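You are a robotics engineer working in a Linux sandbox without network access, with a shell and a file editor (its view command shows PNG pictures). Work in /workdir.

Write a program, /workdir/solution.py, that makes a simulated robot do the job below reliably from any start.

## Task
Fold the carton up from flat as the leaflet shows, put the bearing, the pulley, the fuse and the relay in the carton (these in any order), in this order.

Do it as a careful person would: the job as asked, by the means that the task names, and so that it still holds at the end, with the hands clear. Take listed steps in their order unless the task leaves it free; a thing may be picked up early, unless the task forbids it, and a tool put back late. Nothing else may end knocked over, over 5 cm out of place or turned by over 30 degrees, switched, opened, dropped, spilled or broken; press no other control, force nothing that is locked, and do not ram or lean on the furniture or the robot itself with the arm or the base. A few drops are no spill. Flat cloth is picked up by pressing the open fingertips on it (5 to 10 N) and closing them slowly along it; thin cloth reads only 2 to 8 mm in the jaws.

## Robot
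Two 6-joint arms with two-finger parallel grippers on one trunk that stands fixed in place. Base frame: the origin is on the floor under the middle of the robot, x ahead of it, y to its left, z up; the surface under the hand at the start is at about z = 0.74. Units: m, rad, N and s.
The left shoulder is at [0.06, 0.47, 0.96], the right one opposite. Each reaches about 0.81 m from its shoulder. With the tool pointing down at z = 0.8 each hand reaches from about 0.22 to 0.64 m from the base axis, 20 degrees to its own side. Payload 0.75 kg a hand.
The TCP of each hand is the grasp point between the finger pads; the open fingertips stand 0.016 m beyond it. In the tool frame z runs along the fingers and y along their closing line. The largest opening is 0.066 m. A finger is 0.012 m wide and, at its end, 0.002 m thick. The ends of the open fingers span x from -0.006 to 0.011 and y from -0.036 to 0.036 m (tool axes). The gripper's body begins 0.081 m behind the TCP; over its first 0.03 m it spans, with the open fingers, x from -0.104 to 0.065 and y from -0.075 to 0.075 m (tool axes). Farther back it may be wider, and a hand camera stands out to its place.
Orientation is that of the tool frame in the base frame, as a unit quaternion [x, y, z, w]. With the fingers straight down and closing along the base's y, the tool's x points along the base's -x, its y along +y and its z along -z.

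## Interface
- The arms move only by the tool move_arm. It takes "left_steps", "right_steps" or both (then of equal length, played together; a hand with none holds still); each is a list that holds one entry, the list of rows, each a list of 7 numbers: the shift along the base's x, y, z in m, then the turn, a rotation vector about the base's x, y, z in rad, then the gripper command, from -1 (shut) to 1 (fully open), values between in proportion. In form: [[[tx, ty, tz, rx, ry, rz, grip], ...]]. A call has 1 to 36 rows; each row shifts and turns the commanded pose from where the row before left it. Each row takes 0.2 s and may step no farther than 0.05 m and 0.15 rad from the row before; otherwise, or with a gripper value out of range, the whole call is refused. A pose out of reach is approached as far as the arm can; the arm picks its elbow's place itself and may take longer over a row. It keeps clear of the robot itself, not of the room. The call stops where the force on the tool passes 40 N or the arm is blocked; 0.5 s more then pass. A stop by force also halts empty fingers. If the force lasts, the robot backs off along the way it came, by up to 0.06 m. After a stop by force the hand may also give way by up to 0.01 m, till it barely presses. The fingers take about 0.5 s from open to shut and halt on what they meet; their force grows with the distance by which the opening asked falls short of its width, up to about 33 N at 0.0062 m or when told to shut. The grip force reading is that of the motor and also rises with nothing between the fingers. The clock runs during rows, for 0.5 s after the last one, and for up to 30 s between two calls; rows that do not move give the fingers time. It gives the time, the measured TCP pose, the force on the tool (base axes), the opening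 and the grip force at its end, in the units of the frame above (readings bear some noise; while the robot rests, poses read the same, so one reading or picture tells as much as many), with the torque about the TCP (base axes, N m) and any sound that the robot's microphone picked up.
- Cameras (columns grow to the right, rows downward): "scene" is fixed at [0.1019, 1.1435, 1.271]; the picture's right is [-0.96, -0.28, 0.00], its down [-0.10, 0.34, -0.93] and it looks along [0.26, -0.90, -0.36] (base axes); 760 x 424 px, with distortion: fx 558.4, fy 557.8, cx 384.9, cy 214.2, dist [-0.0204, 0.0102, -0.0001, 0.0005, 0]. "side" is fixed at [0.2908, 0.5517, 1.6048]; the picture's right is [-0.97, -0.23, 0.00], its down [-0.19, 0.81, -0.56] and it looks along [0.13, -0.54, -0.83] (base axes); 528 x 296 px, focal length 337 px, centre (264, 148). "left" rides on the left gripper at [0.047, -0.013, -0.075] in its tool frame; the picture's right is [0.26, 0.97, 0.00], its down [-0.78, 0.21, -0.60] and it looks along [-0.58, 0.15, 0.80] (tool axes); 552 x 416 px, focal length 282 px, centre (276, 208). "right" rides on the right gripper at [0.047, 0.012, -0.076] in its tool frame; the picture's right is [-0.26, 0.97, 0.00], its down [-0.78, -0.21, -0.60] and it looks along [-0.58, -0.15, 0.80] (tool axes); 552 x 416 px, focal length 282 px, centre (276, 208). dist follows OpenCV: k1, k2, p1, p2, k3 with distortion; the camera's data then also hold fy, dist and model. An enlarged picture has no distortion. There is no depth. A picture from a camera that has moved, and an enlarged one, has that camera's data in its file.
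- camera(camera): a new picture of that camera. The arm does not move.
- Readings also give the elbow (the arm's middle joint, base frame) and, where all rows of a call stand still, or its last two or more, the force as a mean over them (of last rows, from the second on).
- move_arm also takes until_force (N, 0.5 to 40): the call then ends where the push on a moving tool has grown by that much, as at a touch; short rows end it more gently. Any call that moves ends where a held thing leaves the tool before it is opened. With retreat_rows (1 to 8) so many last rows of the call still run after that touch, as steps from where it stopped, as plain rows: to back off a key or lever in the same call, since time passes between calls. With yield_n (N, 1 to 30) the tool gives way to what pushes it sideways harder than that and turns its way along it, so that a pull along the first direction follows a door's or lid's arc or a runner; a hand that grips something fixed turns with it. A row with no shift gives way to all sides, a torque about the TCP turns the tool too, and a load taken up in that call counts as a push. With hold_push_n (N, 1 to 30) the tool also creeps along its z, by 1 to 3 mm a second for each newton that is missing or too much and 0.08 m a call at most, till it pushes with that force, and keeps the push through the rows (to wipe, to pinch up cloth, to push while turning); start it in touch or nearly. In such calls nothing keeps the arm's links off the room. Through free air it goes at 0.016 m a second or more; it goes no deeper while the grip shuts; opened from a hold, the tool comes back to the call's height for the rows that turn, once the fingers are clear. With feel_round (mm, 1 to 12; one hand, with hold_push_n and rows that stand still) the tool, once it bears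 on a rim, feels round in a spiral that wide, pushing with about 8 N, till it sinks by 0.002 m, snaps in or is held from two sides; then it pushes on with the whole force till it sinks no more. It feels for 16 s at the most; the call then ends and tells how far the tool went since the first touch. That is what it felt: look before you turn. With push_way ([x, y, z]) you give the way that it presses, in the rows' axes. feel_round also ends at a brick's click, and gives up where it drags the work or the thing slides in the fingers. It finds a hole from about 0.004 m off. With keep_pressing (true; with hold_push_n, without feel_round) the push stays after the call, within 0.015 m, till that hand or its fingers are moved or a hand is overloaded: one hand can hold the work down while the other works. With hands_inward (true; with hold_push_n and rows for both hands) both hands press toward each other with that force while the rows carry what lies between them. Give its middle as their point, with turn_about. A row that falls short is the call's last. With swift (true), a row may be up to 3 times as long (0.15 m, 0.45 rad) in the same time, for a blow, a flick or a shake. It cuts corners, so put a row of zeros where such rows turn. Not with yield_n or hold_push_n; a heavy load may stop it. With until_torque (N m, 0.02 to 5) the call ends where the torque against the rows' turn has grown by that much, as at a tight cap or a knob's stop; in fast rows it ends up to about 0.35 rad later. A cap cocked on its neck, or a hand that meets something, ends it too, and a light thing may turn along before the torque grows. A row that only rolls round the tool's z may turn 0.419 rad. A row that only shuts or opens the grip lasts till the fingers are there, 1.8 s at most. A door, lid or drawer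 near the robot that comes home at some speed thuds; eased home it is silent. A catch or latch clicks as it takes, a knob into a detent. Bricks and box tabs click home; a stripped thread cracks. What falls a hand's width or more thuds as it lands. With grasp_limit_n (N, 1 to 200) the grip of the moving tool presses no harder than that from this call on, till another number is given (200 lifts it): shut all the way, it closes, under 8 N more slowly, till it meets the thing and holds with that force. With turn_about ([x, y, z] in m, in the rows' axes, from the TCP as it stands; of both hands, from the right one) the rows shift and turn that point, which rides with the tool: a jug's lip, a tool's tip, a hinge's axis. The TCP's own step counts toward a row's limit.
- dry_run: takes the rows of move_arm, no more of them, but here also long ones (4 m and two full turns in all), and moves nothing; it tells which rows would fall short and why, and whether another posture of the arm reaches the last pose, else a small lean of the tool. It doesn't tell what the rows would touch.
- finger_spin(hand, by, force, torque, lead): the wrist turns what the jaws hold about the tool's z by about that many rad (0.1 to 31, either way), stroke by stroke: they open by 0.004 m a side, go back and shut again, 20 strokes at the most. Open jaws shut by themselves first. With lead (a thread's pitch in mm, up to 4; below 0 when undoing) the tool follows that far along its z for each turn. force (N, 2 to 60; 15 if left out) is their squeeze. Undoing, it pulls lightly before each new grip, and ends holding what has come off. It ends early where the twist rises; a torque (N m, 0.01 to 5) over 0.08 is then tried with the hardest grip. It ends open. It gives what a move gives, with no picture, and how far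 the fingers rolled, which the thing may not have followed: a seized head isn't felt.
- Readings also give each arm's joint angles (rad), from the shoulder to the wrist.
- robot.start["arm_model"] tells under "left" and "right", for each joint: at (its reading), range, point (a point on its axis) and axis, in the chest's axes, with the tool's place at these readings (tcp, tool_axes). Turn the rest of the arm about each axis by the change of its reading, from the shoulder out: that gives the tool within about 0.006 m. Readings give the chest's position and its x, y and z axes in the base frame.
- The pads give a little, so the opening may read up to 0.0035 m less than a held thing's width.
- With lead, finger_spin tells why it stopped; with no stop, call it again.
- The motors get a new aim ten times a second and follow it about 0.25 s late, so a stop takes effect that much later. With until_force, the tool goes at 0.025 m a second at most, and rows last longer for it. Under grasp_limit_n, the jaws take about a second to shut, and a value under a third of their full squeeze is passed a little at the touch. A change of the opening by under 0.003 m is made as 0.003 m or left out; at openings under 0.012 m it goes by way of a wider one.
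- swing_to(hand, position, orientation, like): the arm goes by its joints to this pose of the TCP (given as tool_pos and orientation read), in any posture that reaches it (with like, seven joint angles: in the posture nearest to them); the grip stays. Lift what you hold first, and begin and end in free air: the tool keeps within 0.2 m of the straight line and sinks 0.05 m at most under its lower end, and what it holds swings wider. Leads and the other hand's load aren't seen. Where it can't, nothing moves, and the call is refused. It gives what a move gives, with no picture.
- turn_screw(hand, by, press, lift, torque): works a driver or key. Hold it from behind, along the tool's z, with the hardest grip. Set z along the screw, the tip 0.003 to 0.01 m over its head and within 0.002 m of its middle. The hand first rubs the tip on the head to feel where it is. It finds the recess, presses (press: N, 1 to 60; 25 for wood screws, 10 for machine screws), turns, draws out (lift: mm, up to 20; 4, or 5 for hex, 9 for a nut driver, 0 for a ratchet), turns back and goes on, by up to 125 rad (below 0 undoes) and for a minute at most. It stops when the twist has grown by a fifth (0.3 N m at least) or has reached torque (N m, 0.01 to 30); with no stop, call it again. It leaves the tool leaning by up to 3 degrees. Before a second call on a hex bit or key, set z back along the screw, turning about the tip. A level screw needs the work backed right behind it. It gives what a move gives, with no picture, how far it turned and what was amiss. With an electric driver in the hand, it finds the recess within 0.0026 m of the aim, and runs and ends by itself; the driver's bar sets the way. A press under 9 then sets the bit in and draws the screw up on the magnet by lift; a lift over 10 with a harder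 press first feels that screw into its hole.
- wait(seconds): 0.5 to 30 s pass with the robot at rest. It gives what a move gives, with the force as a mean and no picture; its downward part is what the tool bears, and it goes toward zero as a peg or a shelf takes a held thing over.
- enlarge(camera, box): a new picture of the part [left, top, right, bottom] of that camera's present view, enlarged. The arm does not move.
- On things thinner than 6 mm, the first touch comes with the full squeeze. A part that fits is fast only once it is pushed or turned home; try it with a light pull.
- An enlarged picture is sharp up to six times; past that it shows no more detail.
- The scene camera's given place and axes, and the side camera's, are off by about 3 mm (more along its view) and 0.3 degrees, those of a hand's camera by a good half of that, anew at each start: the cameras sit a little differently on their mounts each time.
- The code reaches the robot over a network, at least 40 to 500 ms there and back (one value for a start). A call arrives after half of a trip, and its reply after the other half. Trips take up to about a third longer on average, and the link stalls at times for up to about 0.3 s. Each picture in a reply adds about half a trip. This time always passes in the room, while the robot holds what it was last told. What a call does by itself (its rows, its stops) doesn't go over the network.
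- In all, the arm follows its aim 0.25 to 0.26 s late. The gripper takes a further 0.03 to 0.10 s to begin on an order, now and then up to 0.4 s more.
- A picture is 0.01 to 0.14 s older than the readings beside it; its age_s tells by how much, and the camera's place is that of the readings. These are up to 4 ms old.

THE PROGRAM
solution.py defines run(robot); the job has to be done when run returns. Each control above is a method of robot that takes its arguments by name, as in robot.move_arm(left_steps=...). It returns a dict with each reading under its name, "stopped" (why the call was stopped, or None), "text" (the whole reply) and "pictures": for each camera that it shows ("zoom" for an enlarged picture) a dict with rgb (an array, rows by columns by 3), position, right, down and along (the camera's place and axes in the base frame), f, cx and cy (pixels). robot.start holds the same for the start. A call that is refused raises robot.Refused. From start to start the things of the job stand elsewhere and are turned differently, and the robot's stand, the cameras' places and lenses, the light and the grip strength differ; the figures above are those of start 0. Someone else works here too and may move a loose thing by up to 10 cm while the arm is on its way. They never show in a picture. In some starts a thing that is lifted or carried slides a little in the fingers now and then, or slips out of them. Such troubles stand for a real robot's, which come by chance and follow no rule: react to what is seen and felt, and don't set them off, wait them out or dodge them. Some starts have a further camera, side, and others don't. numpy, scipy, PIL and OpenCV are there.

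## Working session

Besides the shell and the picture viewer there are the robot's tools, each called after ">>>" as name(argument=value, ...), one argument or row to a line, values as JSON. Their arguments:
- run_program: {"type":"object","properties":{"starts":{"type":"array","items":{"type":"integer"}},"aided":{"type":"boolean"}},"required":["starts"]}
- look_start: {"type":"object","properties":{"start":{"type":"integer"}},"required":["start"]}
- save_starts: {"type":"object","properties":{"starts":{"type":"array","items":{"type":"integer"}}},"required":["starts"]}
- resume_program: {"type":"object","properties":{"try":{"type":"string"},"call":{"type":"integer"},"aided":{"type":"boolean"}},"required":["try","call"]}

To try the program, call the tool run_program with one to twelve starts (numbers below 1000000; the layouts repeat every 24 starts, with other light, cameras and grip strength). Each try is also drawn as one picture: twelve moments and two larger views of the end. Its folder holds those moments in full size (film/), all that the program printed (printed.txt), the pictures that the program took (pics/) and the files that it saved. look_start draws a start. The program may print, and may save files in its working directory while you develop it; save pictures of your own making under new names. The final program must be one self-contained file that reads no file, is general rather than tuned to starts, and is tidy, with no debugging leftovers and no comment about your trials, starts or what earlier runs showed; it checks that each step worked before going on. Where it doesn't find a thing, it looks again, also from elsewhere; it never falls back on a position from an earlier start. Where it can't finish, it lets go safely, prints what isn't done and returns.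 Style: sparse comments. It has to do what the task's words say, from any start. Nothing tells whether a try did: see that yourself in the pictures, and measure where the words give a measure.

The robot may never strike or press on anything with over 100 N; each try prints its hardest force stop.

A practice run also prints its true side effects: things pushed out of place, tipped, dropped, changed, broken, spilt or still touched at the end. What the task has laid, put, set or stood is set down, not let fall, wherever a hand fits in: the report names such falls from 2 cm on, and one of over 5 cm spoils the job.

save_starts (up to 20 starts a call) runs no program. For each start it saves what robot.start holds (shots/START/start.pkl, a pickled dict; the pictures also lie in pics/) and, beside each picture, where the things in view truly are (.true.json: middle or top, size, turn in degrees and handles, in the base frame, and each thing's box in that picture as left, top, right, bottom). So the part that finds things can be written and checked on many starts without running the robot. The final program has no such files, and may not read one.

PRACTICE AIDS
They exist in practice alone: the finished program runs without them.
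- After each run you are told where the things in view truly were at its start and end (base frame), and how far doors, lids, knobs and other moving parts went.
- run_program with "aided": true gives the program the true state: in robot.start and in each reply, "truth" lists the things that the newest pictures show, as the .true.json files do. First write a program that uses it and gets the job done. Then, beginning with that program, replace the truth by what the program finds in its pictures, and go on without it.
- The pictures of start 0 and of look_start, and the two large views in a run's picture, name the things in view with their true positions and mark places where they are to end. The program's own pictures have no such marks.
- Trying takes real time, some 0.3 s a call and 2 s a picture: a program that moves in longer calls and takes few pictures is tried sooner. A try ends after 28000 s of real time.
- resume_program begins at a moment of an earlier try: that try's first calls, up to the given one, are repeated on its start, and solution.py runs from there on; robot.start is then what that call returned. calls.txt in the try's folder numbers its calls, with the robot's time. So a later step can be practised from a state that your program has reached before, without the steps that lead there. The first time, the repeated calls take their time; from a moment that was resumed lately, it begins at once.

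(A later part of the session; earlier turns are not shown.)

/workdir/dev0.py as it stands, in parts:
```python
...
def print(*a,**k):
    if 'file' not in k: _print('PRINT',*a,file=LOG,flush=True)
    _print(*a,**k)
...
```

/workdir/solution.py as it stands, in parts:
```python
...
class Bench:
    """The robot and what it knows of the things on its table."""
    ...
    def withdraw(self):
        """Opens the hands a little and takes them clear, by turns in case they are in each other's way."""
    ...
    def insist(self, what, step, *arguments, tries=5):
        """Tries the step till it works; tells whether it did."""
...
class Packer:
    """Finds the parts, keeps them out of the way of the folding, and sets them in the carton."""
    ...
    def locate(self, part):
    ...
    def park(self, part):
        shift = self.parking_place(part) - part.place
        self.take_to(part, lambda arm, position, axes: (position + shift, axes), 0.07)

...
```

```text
truly, at the start (base frame, m): carton middle [0.499, 0.077, 0.741], turned 75.0 degrees; bearing middle [0.62, 0.459, 0.75], turned -21.0 degrees; carton inside top [0.495, 0.078, 0.743], turned 75.0 degrees; pulley middle [0.442, 0.319, 0.755], turned -48.0 degrees; fuse middle [0.479, -0.253, 0.754], turned 83.0 degrees; relay middle [0.698, -0.187, 0.756], turned -131.0 degrees; carton right back ear middle [0.436, 0.248, 0.741], turned to 0.0 degrees (shut 90.0, open 0.0); carton back wall middle [0.397, 0.103, 0.741], turned to 0.0 degrees (shut 90.0, open 0.0); carton left back ear middle [0.36, -0.041, 0.741], turned to 0.0 degrees (shut 90.0, open 0.0); carton right outer wall middle [0.536, 0.219, 0.741], turned to 0.0 degrees (shut 90.0, open 0.0); carton right wall top middle [0.545, 0.251, 0.741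], turned to 0.0 degrees (shut 90.0, open 0.0); carton right inner wall middle [0.553, 0.281, 0.741], turned to 0.0 degrees (shut 90.0, open 0.0); carton left inner wall middle [0.445, -0.128, 0.741], turned to 0.0 degrees (shut 90.0, open 0.0); carton left wall top middle [0.453, -0.097, 0.741], turned to 0.0 degrees (shut 90.0, open 0.0); carton left outer wall middle [0.461, -0.066, 0.741], turned to 0.0 degrees (shut 90.0, open 0.0); carton right front ear middle [0.638, 0.195, 0.741], turned to 0.0 degrees (shut 90.0, open 0.0)
truly, at the end (base frame, m): carton middle [0.434, -0.005, 0.741], turned 91.0 degrees; bearing middle [0.396, 0.049, 0.753], turned -17.0 degrees; carton inside top [0.43, -0.005, 0.743], turned 91.0 degrees; pulley middle [0.465, 0.052, 0.758], turned -41.0 degrees; fuse middle [0.428, -0.063, 0.757], turned 2.0 degrees; relay middle [0.423, -0.007, 0.759], turned -180.0 degrees; carton left wall top middle [0.435, -0.121, 0.799], turned to 92.7 degrees (shut 90.0, open 0.0); carton right wall top middle [0.433, 0.11, 0.799], turned to 92.0 degrees (shut 90.0, open 0.0); carton right outer wall middle [0.433, 0.113, 0.771], turned to 89.5 degrees (shut 90.0, open 0.0); carton left outer wall middle [0.435, -0.124, 0.771], turned to 89.5 degrees (shut 90.0, open 0.0); carton right inner wall middle [0.433, 0.106, 0.771], turned to 87.3 degrees (shut 90.0, open 0.0); carton left inner wall middle [0.435, -0.117, 0.771], turned to 86.6 degrees (shut 90.0, open 0.0); carton left back ear middle [0.393, -0.121, 0.77], turned to 89.6 degrees (shut 90.0, open 0.0); carton right front ear middle [0.475, 0.11, 0.77], turned to 89.6 degrees (shut 90.0, open 0.0); carton right back ear middle [0.391, 0.109, 0.77], turned to 89.6 degrees (shut 90.0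, open 0.0); carton left front ear middle [0.478, -0.12, 0.77], turned to 89.6 degrees (shut 90.0, open 0.0)
truly, parts that move: carton right back ear turns from 90 (shut) to 0 (open) degrees: 0 at the start, -73.4 to 164.1 on the way, 89.6 at the end; carton back wall turns from 90 (shut) to 0 (open) degrees: 0 at the start, -0.2 to 159.9 on the way, 89.3 at the end; carton left back ear turns from 90 (shut) to 0 (open) degrees: 0 at the start, -73.4 to 163.9 on the way, 89.6 at the end; carton right outer wall turns from 90 (shut) to 0 (open) degrees: 0 at the start, -0.1 to 90.7 on the way, 89.5 at the end; carton right wall top turns from 90 (shut) to 0 (open) degrees: 0 at the start, 0 to 99.5 on the way, 92 at the end; carton right inner wall turns from 90 (shut) to 0 (open) degrees: 0 at the start, 0 to 111.9 on the way, 87.3 at the end; carton left inner wall turns from 90 (shut) to 0 (open) degrees: 0 at the start, 0 to 111.4 on the way, 86.6 at the end; carton left wall top turns from 90 (shut) to 0 (open) degrees: 0 at the start, -0.6 to 98.5 on the way, 92.7 at the end
The carton is folded and holds all four parts.

start 232: the program ran to its end; ended at 814 s after 471 calls; force stops 0; side effects: none; picture: runs/101_start232/film.png
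truly, at the start (base frame, m): carton middle [0.431, 0.1, 0.741], turned -120.0 degrees; bearing middle [0.498, 0.453, 0.75], turned -119.0 degrees; carton inside top [0.434, 0.098, 0.743], turned -120.0 degrees; pulley middle [0.584, 0.335, 0.755], turned -167.0 degrees; fuse middle [0.329, -0.322, 0.754], turned 123.0 degrees; relay middle [0.521, -0.263, 0.756], turned -21.0 degrees; carton right inner wall middle [0.325, -0.083, 0.741], turned to 0.0 degrees (shut 90.0, open 0.0); carton right wall top middle [0.341, -0.056, 0.741], turned to 0.0 degrees (shut 90.0, open 0.0); carton right outer wall middle [0.357, -0.027, 0.741], turned to 0.0 degrees (shut 90.0, open 0.0); carton right front ear middle [0.266, 0.023, 0.741], turned to 0.0 degrees (shut 90.0, open 0.0); carton left front ear middle [0.415, 0.282, 0.741], turned to 0.0 degrees (shut 90.0, open 0.0); carton front wall middle [0.339, 0.153, 0.741], turned to 0.0 degrees (shut 90.0, open 0.0); carton left outer wall middle [0.505, 0.228, 0.741], turned to 0.0 degrees (shut 90.0, open 0.0); carton right back ear middle [0.446, -0.081, 0.741], turned to 0.0 degrees (shut 90.0, open 0.0); carton left wall top middle [0.521, 0.256, 0.741], turned to 0.0 degrees (shut 90.0, open 0.0); carton left inner wall middle [0.537, 0.284, 0.741], turned to 0.0 degrees (shut 90.0, open 0.0)
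truly, at the end (base frame, m): carton middle [0.387, -0.003, 0.741], turned -87.0 degrees; bearing middle [0.349, 0.05, 0.753], turned -96.0 degrees; carton inside top [0.391, -0.003, 0.743], turned -87.0 degrees; pulley middle [0.414, 0.054, 0.758], turned -161.0 degrees; fuse middle [0.39, -0.059, 0.757], turned -177.0 degrees; relay middle [0.394, -0.001, 0.759], turned 3.0 degrees; carton right wall top middle [0.393, -0.118, 0.799], turned to 93.1 degrees (shut 90.0, open 0.0); carton left wall top middle [0.38, 0.112, 0.799], turned to 92.5 degrees (shut 90.0, open 0.0); carton right outer wall middle [0.393, -0.121, 0.771], turned to 89.5 degrees (shut 90.0, open 0.0); carton right inner wall middle [0.393, -0.114, 0.771], turned to 86.2 degrees (shut 90.0, open 0.0); carton left outer wall middle [0.38, 0.116, 0.771], turned to 89.5 degrees (shut 90.0, open 0.0); carton right back ear middle [0.435, -0.115, 0.77], turned to 89.6 degrees (shut 90.0, open 0.0); carton left inner wall middle [0.381, 0.108, 0.771], turned to 86.8 degrees (shut 90.0, open 0.0); carton left back ear middle [0.423, 0.114, 0.77], turned to 89.6 degrees (shut 90.0, open 0.0); carton left front ear middle [0.338, 0.11, 0.77], turned to 89.6 degrees (shut 90.0, open 0.0); carton front wall middle [0.31, -0.007, 0.771], turned to 89.3 degrees (shut 90.0, open 0.0)
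truly, parts that move: carton right inner wall turns from 90 (shut) to 0 (open) degrees: 0 at the start, 0 to 109 on the way, 86.2 at the end; carton right wall top turns from 90 (shut) to 0 (open) degrees: 0 at the start, 0 to 98.6 on the way, 93.1 at the end; carton right outer wall turns from 90 (shut) to 0 (open) degrees: 0 at the start, -3 to 90.5 on the way, 89.5 at the end; carton right front ear turns from 90 (shut) to 0 (open) degrees: 0 at the start, -75.2 to 161.2 on the way, 89.6 at the end; carton left front ear turns from 90 (shut) to 0 (open) degrees: 0 at the start, -75.2 to 162.4 on the way, 89.6 at the end; carton front wall turns from 90 (shut) to 0 (open) degrees: 0 at the start, 0 to 160.3 on the way, 89.3 at the end; carton left outer wall turns from 90 (shut) to 0 (open) degrees: 0 at the start, -0.1 to 90.5 on the way, 89.5 at the end; carton right back ear turns from 90 (shut) to 0 (open) degrees: 0 at the start, -69.8 to 164.6 on the way, 89.6 at the end
Trying to put the bearing in the carton: stopped in row 6 (left hand): the held thing left the tool.
Trying to put the pulley in the carton: stopped in row 5 (left hand): the held thing left the tool.
The carton is folded and holds all four parts.

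start 233: the program ran to its end; ended at 900 s after 485 calls; force stops 0; side effects: none; picture: runs/101_start233/film.png
truly, at the start (base frame, m): carton middle [0.406, 0.07, 0.741], turned 112.0 degrees; bearing middle [0.605, 0.306, 0.75], turned 21.0 degrees; carton inside top [0.402, 0.068, 0.743], turned 112.0 degrees; pulley middle [0.417, 0.356, 0.755], turned -20.0 degrees; fuse middle [0.333, -0.316, 0.754], turned -131.0 degrees; relay middle [0.449, -0.28, 0.756], turned -161.0 degrees; carton right outer wall middle [0.35, 0.207, 0.741], turned to 0.0 degrees (shut 90.0, open 0.0); carton right wall top middle [0.338, 0.237, 0.741], turned to 0.0 degrees (shut 90.0, open 0.0); carton right inner wall middle [0.326, 0.266, 0.741], turned to 0.0 degrees (shut 90.0, open 0.0); carton right front ear middle [0.446, 0.248, 0.741], turned to 0.0 degrees (shut 90.0, open 0.0); carton right back ear middle [0.253, 0.17, 0.741], turned to 0.0 degrees (shut 90.0, open 0.0); carton left back ear middle [0.365, -0.108, 0.741], turned to 0.0 degrees (shut 90.0, open 0.0); carton front wall middle [0.504, 0.11, 0.741], turned to 0.0 degrees (shut 90.0, open 0.0); carton back wall middle [0.308, 0.03, 0.741], turned to 0.0 degrees (shut 90.0, open 0.0); carton left outer wall middle [0.461, -0.067, 0.741], turned to 0.0 degrees (shut 90.0, open 0.0); carton left wall top middle [0.473, -0.097, 0.741], turned to 0.0 degrees (shut 90.0, open 0.0)
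truly, at the end (base frame, m): carton middle [0.402, 0.004, 0.741], turned 92.0 degrees; bearing middle [0.367, 0.061, 0.753], turned 29.0 degrees; carton inside top [0.398, 0.004, 0.743], turned 92.0 degrees; pulley middle [0.434, 0.064, 0.758], turned -12.0 degrees; fuse middle [0.401, -0.058, 0.757], turned -179.0 degrees; relay middle [0.393, 0.001, 0.759], turned -178.0 degrees; carton left wall top middle [0.405, -0.111, 0.799], turned to 92.7 degrees (shut 90.0, open 0.0); carton right wall top middle [0.399, 0.12, 0.799], turned to 91.6 degrees (shut 90.0, open 0.0); carton left outer wall middle [0.406, -0.114, 0.771], turned to 89.5 degrees (shut 90.0, open 0.0); carton right outer wall middle [0.399, 0.123, 0.771], turned to 89.5 degrees (shut 90.0, open 0.0); carton left inner wall middle [0.405, -0.107, 0.771], turned to 86.6 degrees (shut 90.0, open 0.0); carton left back ear middle [0.363, -0.112, 0.77], turned to 89.6 degrees (shut 90.0, open 0.0); carton right inner wall middle [0.399, 0.116, 0.771], turned to 87.7 degrees (shut 90.0, open 0.0); carton right front ear middle [0.441, 0.121, 0.77], turned to 89.6 degrees (shut 90.0, open 0.0); carton right back ear middle [0.357, 0.118, 0.77], turned to 89.6 degrees (shut 90.0, open 0.0); carton left front ear middle [0.448, -0.109, 0.77], turned to 89.6 degrees (shut 90.0, open 0.0)
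truly, parts that move: carton right outer wall turns from 90 (shut) to 0 (open) degrees: 0 at the start, -0.1 to 90.5 on the way, 89.5 at the end; carton right wall top turns from 90 (shut) to 0 (open) degrees: 0 at the start, 0 to 98.1 on the way, 91.6 at the end; carton right inner wall turns from 90 (shut) to 0 (open) degrees: 0 at the start, 0 to 112 on the way, 87.7 at the end; carton right front ear turns from 90 (shut) to 0 (open) degrees: 0 at the start, -48.7 to 164.9 on the way, 89.6 at the end; carton right back ear turns from 90 (shut) to 0 (open) degrees: 0 at the start, -74.3 to 160.9 on the way, 89.6 at the end; carton left back ear turns from 90 (shut) to 0 (open) degrees: 0 at the start, -74.3 to 163.1 on the way, 89.6 at the end; carton front wall turns from 90 (shut) to 0 (open) degrees: 0 at the start, -0.1 to 152.9 on the way, 89.4 at the end; carton back wall turns from 90 (shut) to 0 (open) degrees: 0 at the start, 0 to 160.1 on the way, 89.4 at the end
Trying to raise the back wall: the wall sprang too far back.
The carton is folded and holds all four parts.

start 234: the program ran to its end; ended at 965 s after 471 calls; force stops 0; side effects: none; picture: runs/101_start234/film.png
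truly, at the start (base frame, m): carton middle [0.452, 0.069, 0.741], turned -90.0 degrees; bearing middle [0.371, 0.34, 0.75], turned -65.0 degrees; carton inside top [0.456, 0.069, 0.743], turned -90.0 degrees; pulley middle [0.547, 0.337, 0.755], turned 0.0 degrees; fuse middle [0.352, -0.235, 0.754], turned -25.0 degrees; relay middle [0.453, -0.266, 0.756], turned 180.0 degrees; carton left wall top middle [0.453, 0.249, 0.741], turned to 0.0 degrees (shut 90.0, open 0.0); carton left outer wall middle [0.453, 0.216, 0.741], turned to 0.0 degrees (shut 90.0, open 0.0); carton left inner wall middle [0.453, 0.28, 0.741], turned to 0.0 degrees (shut 90.0, open 0.0); carton left front ear middle [0.349, 0.219, 0.741], turned to 0.0 degrees (shut 90.0, open 0.0); carton right front ear middle [0.348, -0.08, 0.741], turned to 0.0 degrees (shut 90.0, open 0.0); carton left back ear middle [0.557, 0.218, 0.741], turned to 0.0 degrees (shut 90.0, open 0.0); carton right wall top middle [0.452, -0.111, 0.741], turned to 0.0 degrees (shut 90.0, open 0.0); carton right inner wall middle [0.452, -0.143, 0.741], turned to 0.0 degrees (shut 90.0, open 0.0); carton right outer wall middle [0.452, -0.079, 0.741], turned to 0.0 degrees (shut 90.0, open 0.0); carton front wall middle [0.347, 0.069, 0.741], turned to 0.0 degrees (shut 90.0, open 0.0)
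truly, at the end (base frame, m): carton middle [0.404, 0.004, 0.741], turned -88.0 degrees; bearing middle [0.366, 0.06, 0.753], turned -55.0 degrees; carton inside top [0.408, 0.005, 0.743], turned -88.0 degrees; pulley middle [0.431, 0.06, 0.758], turned 8.0 degrees; fuse middle [0.398, -0.054, 0.757], turned 2.0 degrees; relay middle [0.391, 0.003, 0.759], turned -179.0 degrees; carton right wall top middle [0.407, -0.111, 0.799], turned to 92.7 degrees (shut 90.0, open 0.0); carton left wall top middle [0.4, 0.12, 0.799], turned to 92.3 degrees (shut 90.0, open 0.0); carton right outer wall middle [0.408, -0.114, 0.771], turned to 89.5 degrees (shut 90.0, open 0.0); carton left outer wall middle [0.4, 0.123, 0.771], turned to 89.5 degrees (shut 90.0, open 0.0); carton right inner wall middle [0.407, -0.107, 0.771], turned to 86.6 degrees (shut 90.0, open 0.0); carton right front ear middle [0.365, -0.112, 0.77], turned to 89.6 degrees (shut 90.0, open 0.0); carton left inner wall middle [0.4, 0.116, 0.771], turned to 87.0 degrees (shut 90.0, open 0.0); carton right back ear middle [0.449, -0.109, 0.769], turned to 89.6 degrees (shut 90.0, open 0.0); carton left back ear middle [0.442, 0.121, 0.769], turned to 89.6 degrees (shut 90.0, open 0.0); carton left front ear middle [0.358, 0.118, 0.77], turned to 89.6 degrees (shut 90.0, open 0.0)
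truly, parts that move: carton left wall top turns from 90 (shut) to 0 (open) degrees: 0 at the start, 0 to 98.9 on the way, 92.3 at the end; carton left outer wall turns from 90 (shut) to 0 (open) degrees: 0 at the start, -0.2 to 90.5 on the way, 89.5 at the end; carton left inner wall turns from 90 (shut) to 0 (open) degrees: 0 at the start, -0.1 to 112.7 on the way, 87 at the end; carton left front ear turns from 90 (shut) to 0 (open) degrees: 0 at the start, -75.6 to 166.5 on the way, 89.6 at the end; carton right front ear turns from 90 (shut) to 0 (open) degrees: 0 at the start, -75.6 to 162.5 on the way, 89.6 at the end; carton left back ear turns from 90 (shut) to 0 (open) degrees: 0 at the start, -66.9 to 162.7 on the way, 89.6 at the end; carton right wall top turns from 90 (shut) to 0 (open) degrees: 0 at the start, 0 to 98.9 on the way, 92.7 at the end; carton right inner wall turns from 90 (shut) to 0 (open) degrees: 0 at the start, 0 to 110.1 on the way, 86.6 at the end
The carton is folded and holds all four parts.

start 235: the program ran to its end; ended at 726 s after 422 calls; force stops 0; side effects: none; picture: runs/101_start235/film.png
truly, at the start (base frame, m): carton middle [0.363, -0.002, 0.741], turned -58.0 degrees; bearing middle [0.414, 0.478, 0.75], turned -147.0 degrees; carton inside top [0.366, 0.0, 0.743], turned -58.0 degrees; pulley middle [0.295, 0.298, 0.755], turned -58.0 degrees; fuse middle [0.586, -0.299, 0.754], turned -26.0 degrees; relay middle [0.422, -0.449, 0.756], turned -137.0 degrees; carton right front ear middle [0.354, -0.184, 0.741], turned to 0.0 degrees (shut 90.0, open 0.0); carton right outer wall middle [0.441, -0.127, 0.741], turned to 0.0 degrees (shut 90.0, open 0.0); carton right wall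 top middle [0.458, -0.155, 0.741], turned to 0.0 degrees (shut 90.0, open 0.0); carton right inner wall middle [0.475, -0.182, 0.741], turned to 0.0 degrees (shut 90.0, open 0.0); carton front wall middle [0.273, -0.058, 0.741], turned to 0.0 degrees (shut 90.0, open 0.0); carton left outer wall middle [0.285, 0.123, 0.741], turned to 0.0 degrees (shut 90.0, open 0.0); carton left back ear middle [0.372, 0.18, 0.741], turned to 0.0 degrees (shut 90.0, open 0.0); carton left wall top middle [0.268, 0.15, 0.741], turned to 0.0 degrees (shut 90.0, open 0.0); carton right back ear middle [0.53, -0.074, 0.741], turned to 0.0 degrees (shut 90.0, open 0.0); carton left inner wall middle [0.251, 0.178, 0.741], turned to 0.0 degrees (shut 90.0, open 0.0)
truly, at the end (base frame, m): carton middle [0.403, 0.001, 0.741], turned -90.0 degrees; bearing middle [0.366, 0.056, 0.753], turned -148.0 degrees; carton inside top [0.407, 0.001, 0.743], turned -90.0 degrees; pulley middle [0.434, 0.056, 0.758], turned -73.0 degrees; fuse middle [0.398, -0.058, 0.757], turned 0.0 degrees; relay middle [0.389, -0.002, 0.759], turned 179.0 degrees; carton left wall top middle [0.403, 0.116, 0.8], turned to 89.7 degrees (shut 90.0, open 0.0); carton right wall top middle [0.403, -0.115, 0.799], turned to 92.9 degrees (shut 90.0, open 0.0); carton left outer wall middle [0.403, 0.119, 0.771], turned to 89.5 degrees (shut 90.0, open 0.0); carton right outer wall middle [0.403, -0.118, 0.771], turned to 89.5 degrees (shut 90.0, open 0.0); carton left inner wall middle [0.403, 0.112, 0.771], turned to 89.6 degrees (shut 90.0, open 0.0); carton right inner wall middle [0.403, -0.111, 0.771], turned to 86.4 degrees (shut 90.0, open 0.0); carton left back ear middle [0.445, 0.116, 0.77], turned to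 89.6 degrees (shut 90.0, open 0.0); carton left front ear middle [0.361, 0.116, 0.77], turned to 89.6 degrees (shut 90.0, open 0.0); carton right front ear middle [0.361, -0.115, 0.77], turned to 89.6 degrees (shut 90.0, open 0.0); carton right back ear middle [0.445, -0.115, 0.77], turned to 89.6 degrees (shut 90.0, open 0.0)
truly, parts that move: carton right front ear turns from 90 (shut) to 0 (open) degrees: 0 at the start, -72.1 to 162.9 on the way, 89.6 at the end; carton right outer wall turns from 90 (shut) to 0 (open) degrees: 0 at the start, -2.5 to 90.5 on the way, 89.5 at the end; carton right wall top turns from 90 (shut) to 0 (open) degrees: 0 at the start, 0 to 99.4 on the way, 92.9 at the end; carton right inner wall turns from 90 (shut) to 0 (open) degrees: 0 at the start, 0 to 110.5 on the way, 86.4 at the end; carton front wall turns from 90 (shut) to 0 (open) degrees: 0 at the start, 0 to 159.7 on the way, 89.3 at the end; carton left outer wall turns from 90 (shut) to 0 (open) degrees: 0 at the start, -0.1 to 90.5 on the way, 89.5 at the end; carton left back ear turns from 90 (shut) to 0 (open) degrees: 0 at the start, -49.1 to 163.1 on the way, 89.6 at the end; carton left wall top turns from 90 (shut) to 0 (open) degrees: 0 at the start, 0 to 93.9 on the way, 89.7 at the end
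The carton is folded and holds all four parts.

start 236: the program ran to its end; ended at 833 s after 483 calls; force stops 0; side effects: none; picture: runs/101_start236/film.png
truly, at the start (base frame, m): carton middle [0.48, 0.051, 0.741], turned -119.0 degrees; bearing middle [0.575, 0.407, 0.75], turned -175.0 degrees; carton inside top [0.483, 0.049, 0.743], turned -119.0 degrees; pulley middle [0.386, 0.297, 0.755], turned 13.0 degrees; fuse middle [0.602, -0.366, 0.754], turned -69.0 degrees; relay middle [0.377, -0.419, 0.756], turned 149.0 degrees; carton right inner wall middle [0.377, -0.134, 0.741], turned to 0.0 degrees (shut 90.0, open 0.0); carton front wall middle [0.388, 0.103, 0.741], turned to 0.0 degrees (shut 90.0, open 0.0); carton right wall top middle [0.393, -0.106, 0.741], turned to 0.0 degrees (shut 90.0, open 0.0); carton right outer wall middle [0.409, -0.078, 0.741], turned to 0.0 degrees (shut 90.0, open 0.0); carton right front ear middle [0.316, -0.029, 0.741], turned to 0.0 degrees (shut 90.0, open 0.0); carton left front ear middle [0.461, 0.233, 0.741], turned to 0.0 degrees (shut 90.0, open 0.0); carton left outer wall middle [0.551, 0.18, 0.741], turned to 0.0 degrees (shut 90.0, open 0.0); carton right back ear middle [0.499, -0.13, 0.741], turned to 0.0 degrees (shut 90.0, open 0.0); carton left wall top middle [0.567, 0.209, 0.741], turned to 0.0 degrees (shut 90.0, open 0.0); carton left inner wall middle [0.583, 0.237, 0.741], turned to 0.0 degrees (shut 90.0, open 0.0)
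truly, at the end (base frame, m): carton middle [0.389, -0.01, 0.741], turned -85.0 degrees; bearing middle [0.35, 0.045, 0.753], turned -162.0 degrees; carton inside top [0.393, -0.009, 0.743], turned -85.0 degrees; pulley middle [0.413, 0.052, 0.758], turned 29.0 degrees; fuse middle [0.392, -0.068, 0.757], turned 5.0 degrees; relay middle [0.381, -0.01, 0.759], turned -176.0 degrees; carton right wall top middle [0.4, -0.125, 0.799], turned to 92.2 degrees (shut 90.0, open 0.0); carton left wall top middle [0.379, 0.105, 0.8], turned to 90.0 degrees (shut 90.0, open 0.0); carton right outer wall middle [0.4, -0.128, 0.771], turned to 89.5 degrees (shut 90.0, open 0.0); carton left outer wall middle [0.379, 0.108, 0.771], turned to 89.5 degrees (shut 90.0, open 0.0); carton right inner wall middle [0.4, -0.121, 0.771], turned to 87.1 degrees (shut 90.0, open 0.0); carton right front ear middle [0.358, -0.128, 0.77], turned to 89.6 degrees (shut 90.0, open 0.0); carton right back ear middle [0.442, -0.121, 0.77], turned to 89.6 degrees (shut 90.0, open 0.0); carton left inner wall middle [0.379, 0.101, 0.771], turned to 89.3 degrees (shut 90.0, open 0.0); carton left back ear middle [0.421, 0.109, 0.77], turned to 89.6 degrees (shut 90.0, open 0.0); carton left front ear middle [0.337, 0.101, 0.77], turned to 89.6 degrees (shut 90.0, open 0.0)
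truly, parts that move: carton right inner wall turns from 90 (shut) to 0 (open) degrees: 0 at the start, 0 to 110.6 on the way, 87.1 at the end; carton front wall turns from 90 (shut) to 0 (open) degrees: 0 at the start, 0 to 160.4 on the way, 89.3 at the end; carton right wall top turns from 90 (shut) to 0 (open) degrees: 0 at the start, -0.2 to 98.9 on the way, 92.2 at the end; carton right outer wall turns from 90 (shut) to 0 (open) degrees: 0 at the start, -3.1 to 90.5 on the way, 89.5 at the end; carton right front ear turns from 90 (shut) to 0 (open) degrees: 0 at the start, -75.3 to 158.6 on the way, 89.6 at the end; carton left front ear turns from 90 (shut) to 0 (open) degrees: 0 at the start, -75.3 to 160.8 on the way, 89.6 at the end; carton left outer wall turns from 90 (shut) to 0 (open) degrees: 0 at the start, -0.1 to 90.5 on the way, 89.5 at the end; carton right back ear turns from 90 (shut) to 0 (open) degrees: 0 at the start, -69.2 to 164.1 on the way, 89.6 at the end
Trying to roll the left end over: the end slips off the finger.
The carton is folded and holds all four parts.

start 237: the program ran to its end; ended at 737 s after 444 calls; force stops 0; side effects: none; picture: runs/101_start237/film.png
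truly, at the start (base frame, m): carton middle [0.356, 0.002, 0.741], turned 58.0 degrees; bearing middle [0.26, 0.397, 0.75], turned 109.0 degrees; carton inside top [0.353, 0.004, 0.743], turned 58.0 degrees; pulley middle [0.345, 0.313, 0.755], turned -39.0 degrees; fuse middle [0.263, -0.28, 0.754], turned -62.0 degrees; relay middle [0.624, -0.345, 0.756], turned -46.0 degrees; carton right back ear middle [0.348, 0.184, 0.741], turned to 0.0 degrees (shut 90.0, open 0.0); carton left outer wall middle [0.278, -0.123, 0.741], turned to 0.0 degrees (shut 90.0, open 0.0); carton left front ear middle [0.365, -0.18, 0.741], turned to 0.0 degrees (shut 90.0, open 0.0); carton left wall top middle [0.261, -0.15, 0.741], turned to 0.0 degrees (shut 90.0, open 0.0); carton right outer wall middle [0.435, 0.127, 0.741], turned to 0.0 degrees (shut 90.0, open 0.0); carton right wall top middle [0.452, 0.154, 0.741], turned to 0.0 degrees (shut 90.0, open 0.0); carton left inner wall middle [0.244, -0.177, 0.741], turned to 0.0 degrees (shut 90.0, open 0.0); carton right inner wall middle [0.469, 0.181, 0.741], turned to 0.0 degrees (shut 90.0, open 0.0); carton front wall middle [0.446, -0.054, 0.741], turned to 0.0 degrees (shut 90.0, open 0.0); carton left back ear middle [0.188, -0.069, 0.741], turned to 0.0 degrees (shut 90.0, open 0.0)
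truly, at the end (base frame, m): carton middle [0.397, -0.002, 0.741], turned 93.0 degrees; bearing middle [0.362, 0.056, 0.753], turned 137.0 degrees; carton inside top [0.393, -0.002, 0.743], turned 93.0 degrees; pulley middle [0.43, 0.059, 0.758], turned -32.0 degrees; fuse middle [0.397, -0.063, 0.757], turned 2.0 degrees; relay middle [0.402, -0.005, 0.759], turned 3.0 degrees; carton right wall top middle [0.391, 0.113, 0.799], turned to 92.0 degrees (shut 90.0, open 0.0); carton left wall top middle [0.402, -0.117, 0.799], turned to 92.5 degrees (shut 90.0, open 0.0); carton right outer wall middle [0.391, 0.116, 0.771], turned to 89.5 degrees (shut 90.0, open 0.0); carton left outer wall middle [0.402, -0.12, 0.771], turned to 89.5 degrees (shut 90.0, open 0.0); carton right inner wall middle [0.392, 0.109, 0.771], turned to 87.3 degrees (shut 90.0, open 0.0); carton left inner wall middle [0.402, -0.113, 0.771], turned to 86.8 degrees (shut 90.0, open 0.0); carton left back ear middle [0.36, -0.119, 0.77], turned to 89.6 degrees (shut 90.0, open 0.0); carton right front ear middle [0.434, 0.115, 0.77], turned to 89.6 degrees (shut 90.0, open 0.0); carton right back ear middle [0.349, 0.111, 0.77], turned to 89.6 degrees (shut 90.0, open 0.0); carton left front ear middle [0.444, -0.115, 0.77], turned to 89.6 degrees (shut 90.0, open 0.0)
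truly, parts that move: carton right back ear turns from 90 (shut) to 0 (open) degrees: 0 at the start, -73.8 to 164.9 on the way, 89.6 at the end; carton left outer wall turns from 90 (shut) to 0 (open) degrees: 0 at the start, -2.8 to 90.5 on the way, 89.5 at the end; carton left front ear turns from 90 (shut) to 0 (open) degrees: 0 at the start, -70.9 to 163.5 on the way, 89.6 at the end; carton left wall top turns from 90 (shut) to 0 (open) degrees: 0 at the start, 0 to 99.6 on the way, 92.5 at the end; carton right outer wall turns from 90 (shut) to 0 (open) degrees: 0 at the start, -0.1 to 91 on the way, 89.5 at the end; carton right wall top turns from 90 (shut) to 0 (open) degrees: 0 at the start, 0 to 98.9 on the way, 92 at the end; carton left inner wall turns from 90 (shut) to 0 (open) degrees: 0 at the start, 0 to 110.5 on the way, 86.8 at the end; carton right inner wall turns from 90 (shut) to 0 (open) degrees: 0 at the start, 0 to 109.7 on the way, 87.3 at the end
The carton is folded and holds all four parts.

start 238: the program ran to its end; ended at 718 s after 435 calls; force stops 0; side effects: none; picture: runs/101_start238/film.png
truly, at the start (base frame, m): carton middle [0.387, 0.04, 0.741], turned -87.0 degrees; bearing middle [0.319, 0.31, 0.75], turned -17.0 degrees; carton inside top [0.391, 0.041, 0.743], turned -87.0 degrees; pulley middle [0.31, 0.403, 0.755], turned -13.0 degrees; fuse middle [0.399, -0.374, 0.754], turned 105.0 degrees; relay middle [0.625, -0.202, 0.756], turned 36.0 degrees; carton left inner wall middle [0.376, 0.252, 0.741], turned to 0.0 degrees (shut 90.0, open 0.0); carton left wall top middle [0.378, 0.22, 0.741], turned to 0.0 degrees (shut 90.0, open 0.0); carton left outer wall middle [0.379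, 0.188, 0.741], turned to 0.0 degrees (shut 90.0, open 0.0); carton left back ear middle [0.483, 0.195, 0.741], turned to 0.0 degrees (shut 90.0, open 0.0); carton right front ear middle [0.291, -0.114, 0.741], turned to 0.0 degrees (shut 90.0, open 0.0); carton right wall top middle [0.396, -0.139, 0.741], turned to 0.0 degrees (shut 90.0, open 0.0); carton right outer wall middle [0.395, -0.107, 0.741], turned to 0.0 degrees (shut 90.0, open 0.0); carton right inner wall middle [0.398, -0.171, 0.741], turned to 0.0 degrees (shut 90.0, open 0.0); carton left front ear middle [0.275, 0.184, 0.741], turned to 0.0 degrees (shut 90.0, open 0.0); carton front wall middle [0.281, 0.035, 0.741], turned to 0.0 degrees (shut 90.0, open 0.0)
truly, at the end (base frame, m): carton middle [0.39, -0.002, 0.741], turned -88.0 degrees; bearing middle [0.351, 0.055, 0.753], turned -12.0 degrees; carton inside top [0.394, -0.002, 0.743], turned -88.0 degrees; pulley middle [0.416, 0.055, 0.758], turned 5.0 degrees; fuse middle [0.389, -0.062, 0.757], turned 1.0 degrees; relay middle [0.395, -0.006, 0.759], turned 3.0 degrees; carton right wall top middle [0.394, -0.117, 0.799], turned to 91.8 degrees (shut 90.0, open 0.0); carton left wall top middle [0.386, 0.113, 0.799], turned to 91.5 degrees (shut 90.0, open 0.0); carton right outer wall middle [0.394, -0.12, 0.771], turned to 89.5 degrees (shut 90.0, open 0.0); carton left outer wall middle [0.386, 0.116, 0.771], turned to 89.5 degrees (shut 90.0, open 0.0); carton right inner wall middle [0.394, -0.113, 0.771], turned to 87.5 degrees (shut 90.0, open 0.0); carton left inner wall middle [0.386, 0.109, 0.771], turned to 87.8 degrees (shut 90.0, open 0.0); carton right back ear middle [0.436, -0.116, 0.77], turned to 89.6 degrees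 (shut 90.0, open 0.0); carton left back ear middle [0.429, 0.114, 0.77], turned to 89.6 degrees (shut 90.0, open 0.0); carton left front ear middle [0.344, 0.112, 0.77], turned to 89.6 degrees (shut 90.0, open 0.0); carton front wall middle [0.313, -0.004, 0.771], turned to 89.3 degrees (shut 90.0, open 0.0)
truly, parts that move: carton left inner wall turns from 90 (shut) to 0 (open) degrees: 0 at the start, -0.1 to 112.3 on the way, 87.8 at the end; carton left wall top turns from 90 (shut) to 0 (open) degrees: 0 at the start, 0 to 98 on the way, 91.5 at the end; carton left outer wall turns from 90 (shut) to 0 (open) degrees: 0 at the start, -0.1 to 90.4 on the way, 89.5 at the end; carton left back ear turns from 90 (shut) to 0 (open) degrees: 0 at the start, -65.2 to 160.7 on the way, 89.6 at the end; carton right front ear turns from 90 (shut) to 0 (open) degrees: 0 at the start, -74.2 to 161.8 on the way, 89.6 at the end; carton right wall top turns from 90 (shut) to 0 (open) degrees: 0 at the start, 0 to 98.7 on the way, 91.8 at the end; carton right outer wall turns from 90 (shut) to 0 (open) degrees: 0 at the start, -2.2 to 90.5 on the way, 89.5 at the end; carton right inner wall turns from 90 (shut) to 0 (open) degrees: 0 at the start, 0 to 111.8 on the way, 87.5 at the end
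Trying to move the bearing aside: the jaws missed the bearing.
The carton is folded and holds all four parts.

start 239: the program ran to its end; ended at 764 s after 443 calls; force stops 0; side effects: none; picture: runs/101_start239/film.png
truly, at the start (base frame, m): carton middle [0.465, 0.088, 0.741], turned -101.0 degrees; bearing middle [0.316, 0.353, 0.75], turned 84.0 degrees; carton inside top [0.469, 0.088, 0.743], turned -101.0 degrees; pulley middle [0.542, 0.345, 0.755], turned -56.0 degrees; fuse middle [0.462, -0.309, 0.754], turned 44.0 degrees; relay middle [0.592, -0.282, 0.756], turned 54.0 degrees; carton right front ear middle [0.334, -0.038, 0.741], turned to 0.0 degrees (shut 90.0, open 0.0); carton right inner wall middle [0.424, -0.119, 0.741], turned to 0.0 degrees (shut 90.0, open 0.0); carton right wall top middle [0.43, -0.088, 0.741], turned to 0.0 degrees (shut 90.0, open 0.0); carton right outer wall middle [0.436, -0.056, 0.741], turned to 0.0 degrees (shut 90.0, open 0.0); carton right back ear middle [0.538, -0.079, 0.741], turned to 0.0 degrees (shut 90.0, open 0.0); carton front wall middle [0.362, 0.109, 0.741], turned to 0.0 degrees (shut 90.0, open 0.0); carton back wall middle [0.569, 0.067, 0.741], turned to 0.0 degrees (shut 90.0, open 0.0); carton left front ear middle [0.393, 0.256, 0.741], turned to 0.0 degrees (shut 90.0, open 0.0); carton left outer wall middle [0.495, 0.233, 0.741], turned to 0.0 degrees (shut 90.0, open 0.0); carton left wall top middle [0.501, 0.265, 0.741], turned to 0.0 degrees (shut 90.0, open 0.0)
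truly, at the end (base frame, m): carton middle [0.396, -0.001, 0.741], turned -89.0 degrees; bearing middle [0.362, 0.056, 0.753], turned 93.0 degrees; carton inside top [0.4, -0.001, 0.743], turned -89.0 degrees; pulley middle [0.428, 0.055, 0.758], turned -51.0 degrees; fuse middle [0.391, -0.061, 0.757], turned 1.0 degrees; relay middle [0.402, -0.003, 0.759], turned 0.0 degrees; carton left wall top middle [0.395, 0.114, 0.799], turned to 91.7 degrees (shut 90.0, open 0.0); carton right wall top middle [0.397, -0.117, 0.799], turned to 92.5 degrees (shut 90.0, open 0.0); carton left outer wall middle [0.395, 0.117, 0.771], turned to 89.5 degrees (shut 90.0, open 0.0); carton right outer wall middle [0.397, -0.12, 0.771], turned to 89.5 degrees (shut 90.0, open 0.0); carton left inner wall middle [0.395, 0.11, 0.771], turned to 87.6 degrees (shut 90.0, open 0.0); carton right inner wall middle [0.397, -0.113, 0.771], turned to 86.8 degrees (shut 90.0, open 0.0); carton left front ear middle [0.353, 0.113, 0.77], turned to 89.6 degrees (shut 90.0, open 0.0); carton left back ear middle [0.437, 0.114, 0.77], turned to 89.6 degrees (shut 90.0, open 0.0); carton right front ear middle [0.355, -0.117, 0.77], turned to 89.6 degrees (shut 90.0, open 0.0); carton right back ear middle [0.44, -0.116, 0.77], turned to 89.6 degrees (shut 90.0, open 0.0)
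truly, parts that move: carton right front ear turns from 90 (shut) to 0 (open) degrees: 0 at the start, -74.9 to 161.6 on the way, 89.6 at the end; carton right inner wall turns from 90 (shut) to 0 (open) degrees: 0 at the start, 0 to 113.3 on the way, 86.8 at the end; carton right wall top turns from 90 (shut) to 0 (open) degrees: 0 at the start, -0.5 to 99.9 on the way, 92.5 at the end; carton right outer wall turns from 90 (shut) to 0 (open) degrees: 0 at the start, -2.6 to 90.5 on the way, 89.5 at the end; carton right back ear turns from 90 (shut) to 0 (open) degrees: 0 at the start, -69.9 to 162.5 on the way, 89.6 at the end; carton front wall turns from 90 (shut) to 0 (open) degrees: 0 at the start, 0 to 160.4 on the way, 89.3 at the end; carton back wall turns from 90 (shut) to 0 (open) degrees: 0 at the start, 0 to 158.9 on the way, 89.3 at the end; carton left front ear turns from 90 (shut) to 0 (open) degrees: 0 at the start, -74.9 to 159.5 on the way, 89.6 at the end
The carton is folded and holds all four parts.
```

```bash
cd /workdir && head -3 runs/101_start238/calls.txt; cat old/v101/solution.py > solution.py; cat >> solution.py <<'E'


_grip, HIT = Packer.grip, set()


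def _off(self, part):
    arm, (position, axes, width), lean = _grip(self, part)
    if part.name not in HIT:
        HIT.add(part.name)
        position = position + 0.031 * axes[:, 1]
    return arm, (position, axes, width), lean


Packer.grip = _off


def run(robot):
    bench = Bench(robot)
    packer = Packer(bench)
    bench.insist("find the blank", bench.find_blank)
    bench.insist("look", packer.explore)
    for part in packer.parts:
        def once():
            packer.locate(part)
            packer.park(part)
        print(part.name, bench.insist("park " + part.name, once, tries=3))
    bench.withdraw()
E
```

```text
1 0.1 s camera
2 6.6 s move_arm
3 6.7 s camera
```

>>> resume_program(
  try="101_start238",
  call=1,
)

```text
start 238: the program ran to its end; ended at 215 s after 139 calls; force stops 0; side effects: none; picture: runs/102_start238/film.png
truly, at the start (base frame, m): carton middle [0.387, 0.04, 0.741], turned -87.0 degrees; bearing middle [0.319, 0.31, 0.75], turned -17.0 degrees; carton inside top [0.391, 0.041, 0.743], turned -87.0 degrees; pulley middle [0.31, 0.403, 0.755], turned -13.0 degrees; fuse middle [0.399, -0.374, 0.754], turned 105.0 degrees; relay middle [0.625, -0.202, 0.756], turned 36.0 degrees; carton left inner wall middle [0.376, 0.252, 0.741], turned to 0.0 degrees (shut 90.0, open 0.0); carton left wall top middle [0.378, 0.22, 0.741], turned to 0.0 degrees (shut 90.0, open 0.0); carton left outer wall middle [0.379, 0.188, 0.741], turned to 0.0 degrees (shut 90.0, open 0.0); carton left back ear middle [0.483, 0.195, 0.741], turned to 0.0 degrees (shut 90.0, open 0.0); carton right front ear middle [0.291, -0.114, 0.741], turned to 0.0 degrees (shut 90.0, open 0.0); carton right wall top middle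 [0.396, -0.139, 0.741], turned to 0.0 degrees (shut 90.0, open 0.0); carton right outer wall middle [0.395, -0.107, 0.741], turned to 0.0 degrees (shut 90.0, open 0.0); carton right inner wall middle [0.398, -0.171, 0.741], turned to 0.0 degrees (shut 90.0, open 0.0); carton left front ear middle [0.275, 0.184, 0.741], turned to 0.0 degrees (shut 90.0, open 0.0); carton front wall middle [0.281, 0.035, 0.741], turned to 0.0 degrees (shut 90.0, open 0.0)
truly, at the end (base frame, m): carton middle [0.387, 0.04, 0.741], turned -87.0 degrees; bearing middle [0.419, 0.424, 0.75], turned -23.0 degrees; carton inside top [0.391, 0.041, 0.743], turned -87.0 degrees; pulley middle [0.306, 0.479, 0.755], turned -13.0 degrees; fuse middle [0.342, -0.429, 0.754], turned 105.0 degrees; relay middle [0.591, -0.424, 0.756], turned 33.0 degrees; carton left inner wall middle [0.376, 0.252, 0.741], turned to 0.0 degrees (shut 90.0, open 0.0); carton right inner wall middle [0.398, -0.171, 0.741], turned to 0.0 degrees (shut 90.0, open 0.0); carton left wall top middle [0.378, 0.22, 0.741], turned to 0.0 degrees (shut 90.0, open 0.0); carton right wall top middle [0.396, -0.139, 0.741], turned to 0.0 degrees (shut 90.0, open 0.0); carton left outer wall middle [0.379, 0.188, 0.741], turned to 0.0 degrees (shut 90.0, open 0.0); carton right outer wall middle [0.395, -0.107, 0.741], turned to 0.0 degrees (shut 90.0, open 0.0); carton left back ear middle [0.483, 0.195, 0.741], turned to 0.0 degrees (shut 90.0, open 0.0); carton left front ear middle [0.275, 0.184, 0.741], turned to 0.0 degrees (shut 90.0, open 0.0); carton right front ear middle [0.291, -0.114, 0.741], turned to 0.0 degrees (shut 90.0, open 0.0); carton right back ear middle [0.499, -0.103, 0.741], turned to 0.0 degrees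 (shut 90.0, open 0.0)
truly, parts that move: carton left inner wall turns from 90 (shut) to 0 (open) degrees: 0 at the start, 0 to 0 on the way, 0 at the end; carton left wall top turns from 90 (shut) to 0 (open) degrees: 0 at the start, 0 to 0 on the way, 0 at the end; carton left outer wall turns from 90 (shut) to 0 (open) degrees: 0 at the start, 0 to 0 on the way, 0 at the end; carton left back ear turns from 90 (shut) to 0 (open) degrees: 0 at the start, 0 to 0 on the way, 0 at the end; carton right front ear turns from 90 (shut) to 0 (open) degrees: 0 at the start, 0 to 0 on the way, 0 at the end; carton right wall top turns from 90 (shut) to 0 (open) degrees: 0 at the start, 0 to 0 on the way, 0 at the end; carton right outer wall turns from 90 (shut) to 0 (open) degrees: 0 at the start, 0 to 0 on the way, 0 at the end; carton right inner wall turns from 90 (shut) to 0 (open) degrees: 0 at the start, 0 to 0 on the way, 0 at the end
Trying to park bearing: the jaws missed the bearing.
bearing True
Trying to park pulley: stopped in row 3 (left hand): the force on the tool changed by as much as was asked.
pulley True
Trying to park relay: stopped in row 5 (right hand): the force on the tool changed by as much as was asked.
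relay True
Trying to park fuse: stopped in row 4 (right hand): the force on the tool changed by as much as was asked.
fuse True
```

```bash
cd /workdir && cp old/v101/solution.py solution.py && cmp solution.py runs/101_start228/solution.py && echo restored
```

```text
restored
```

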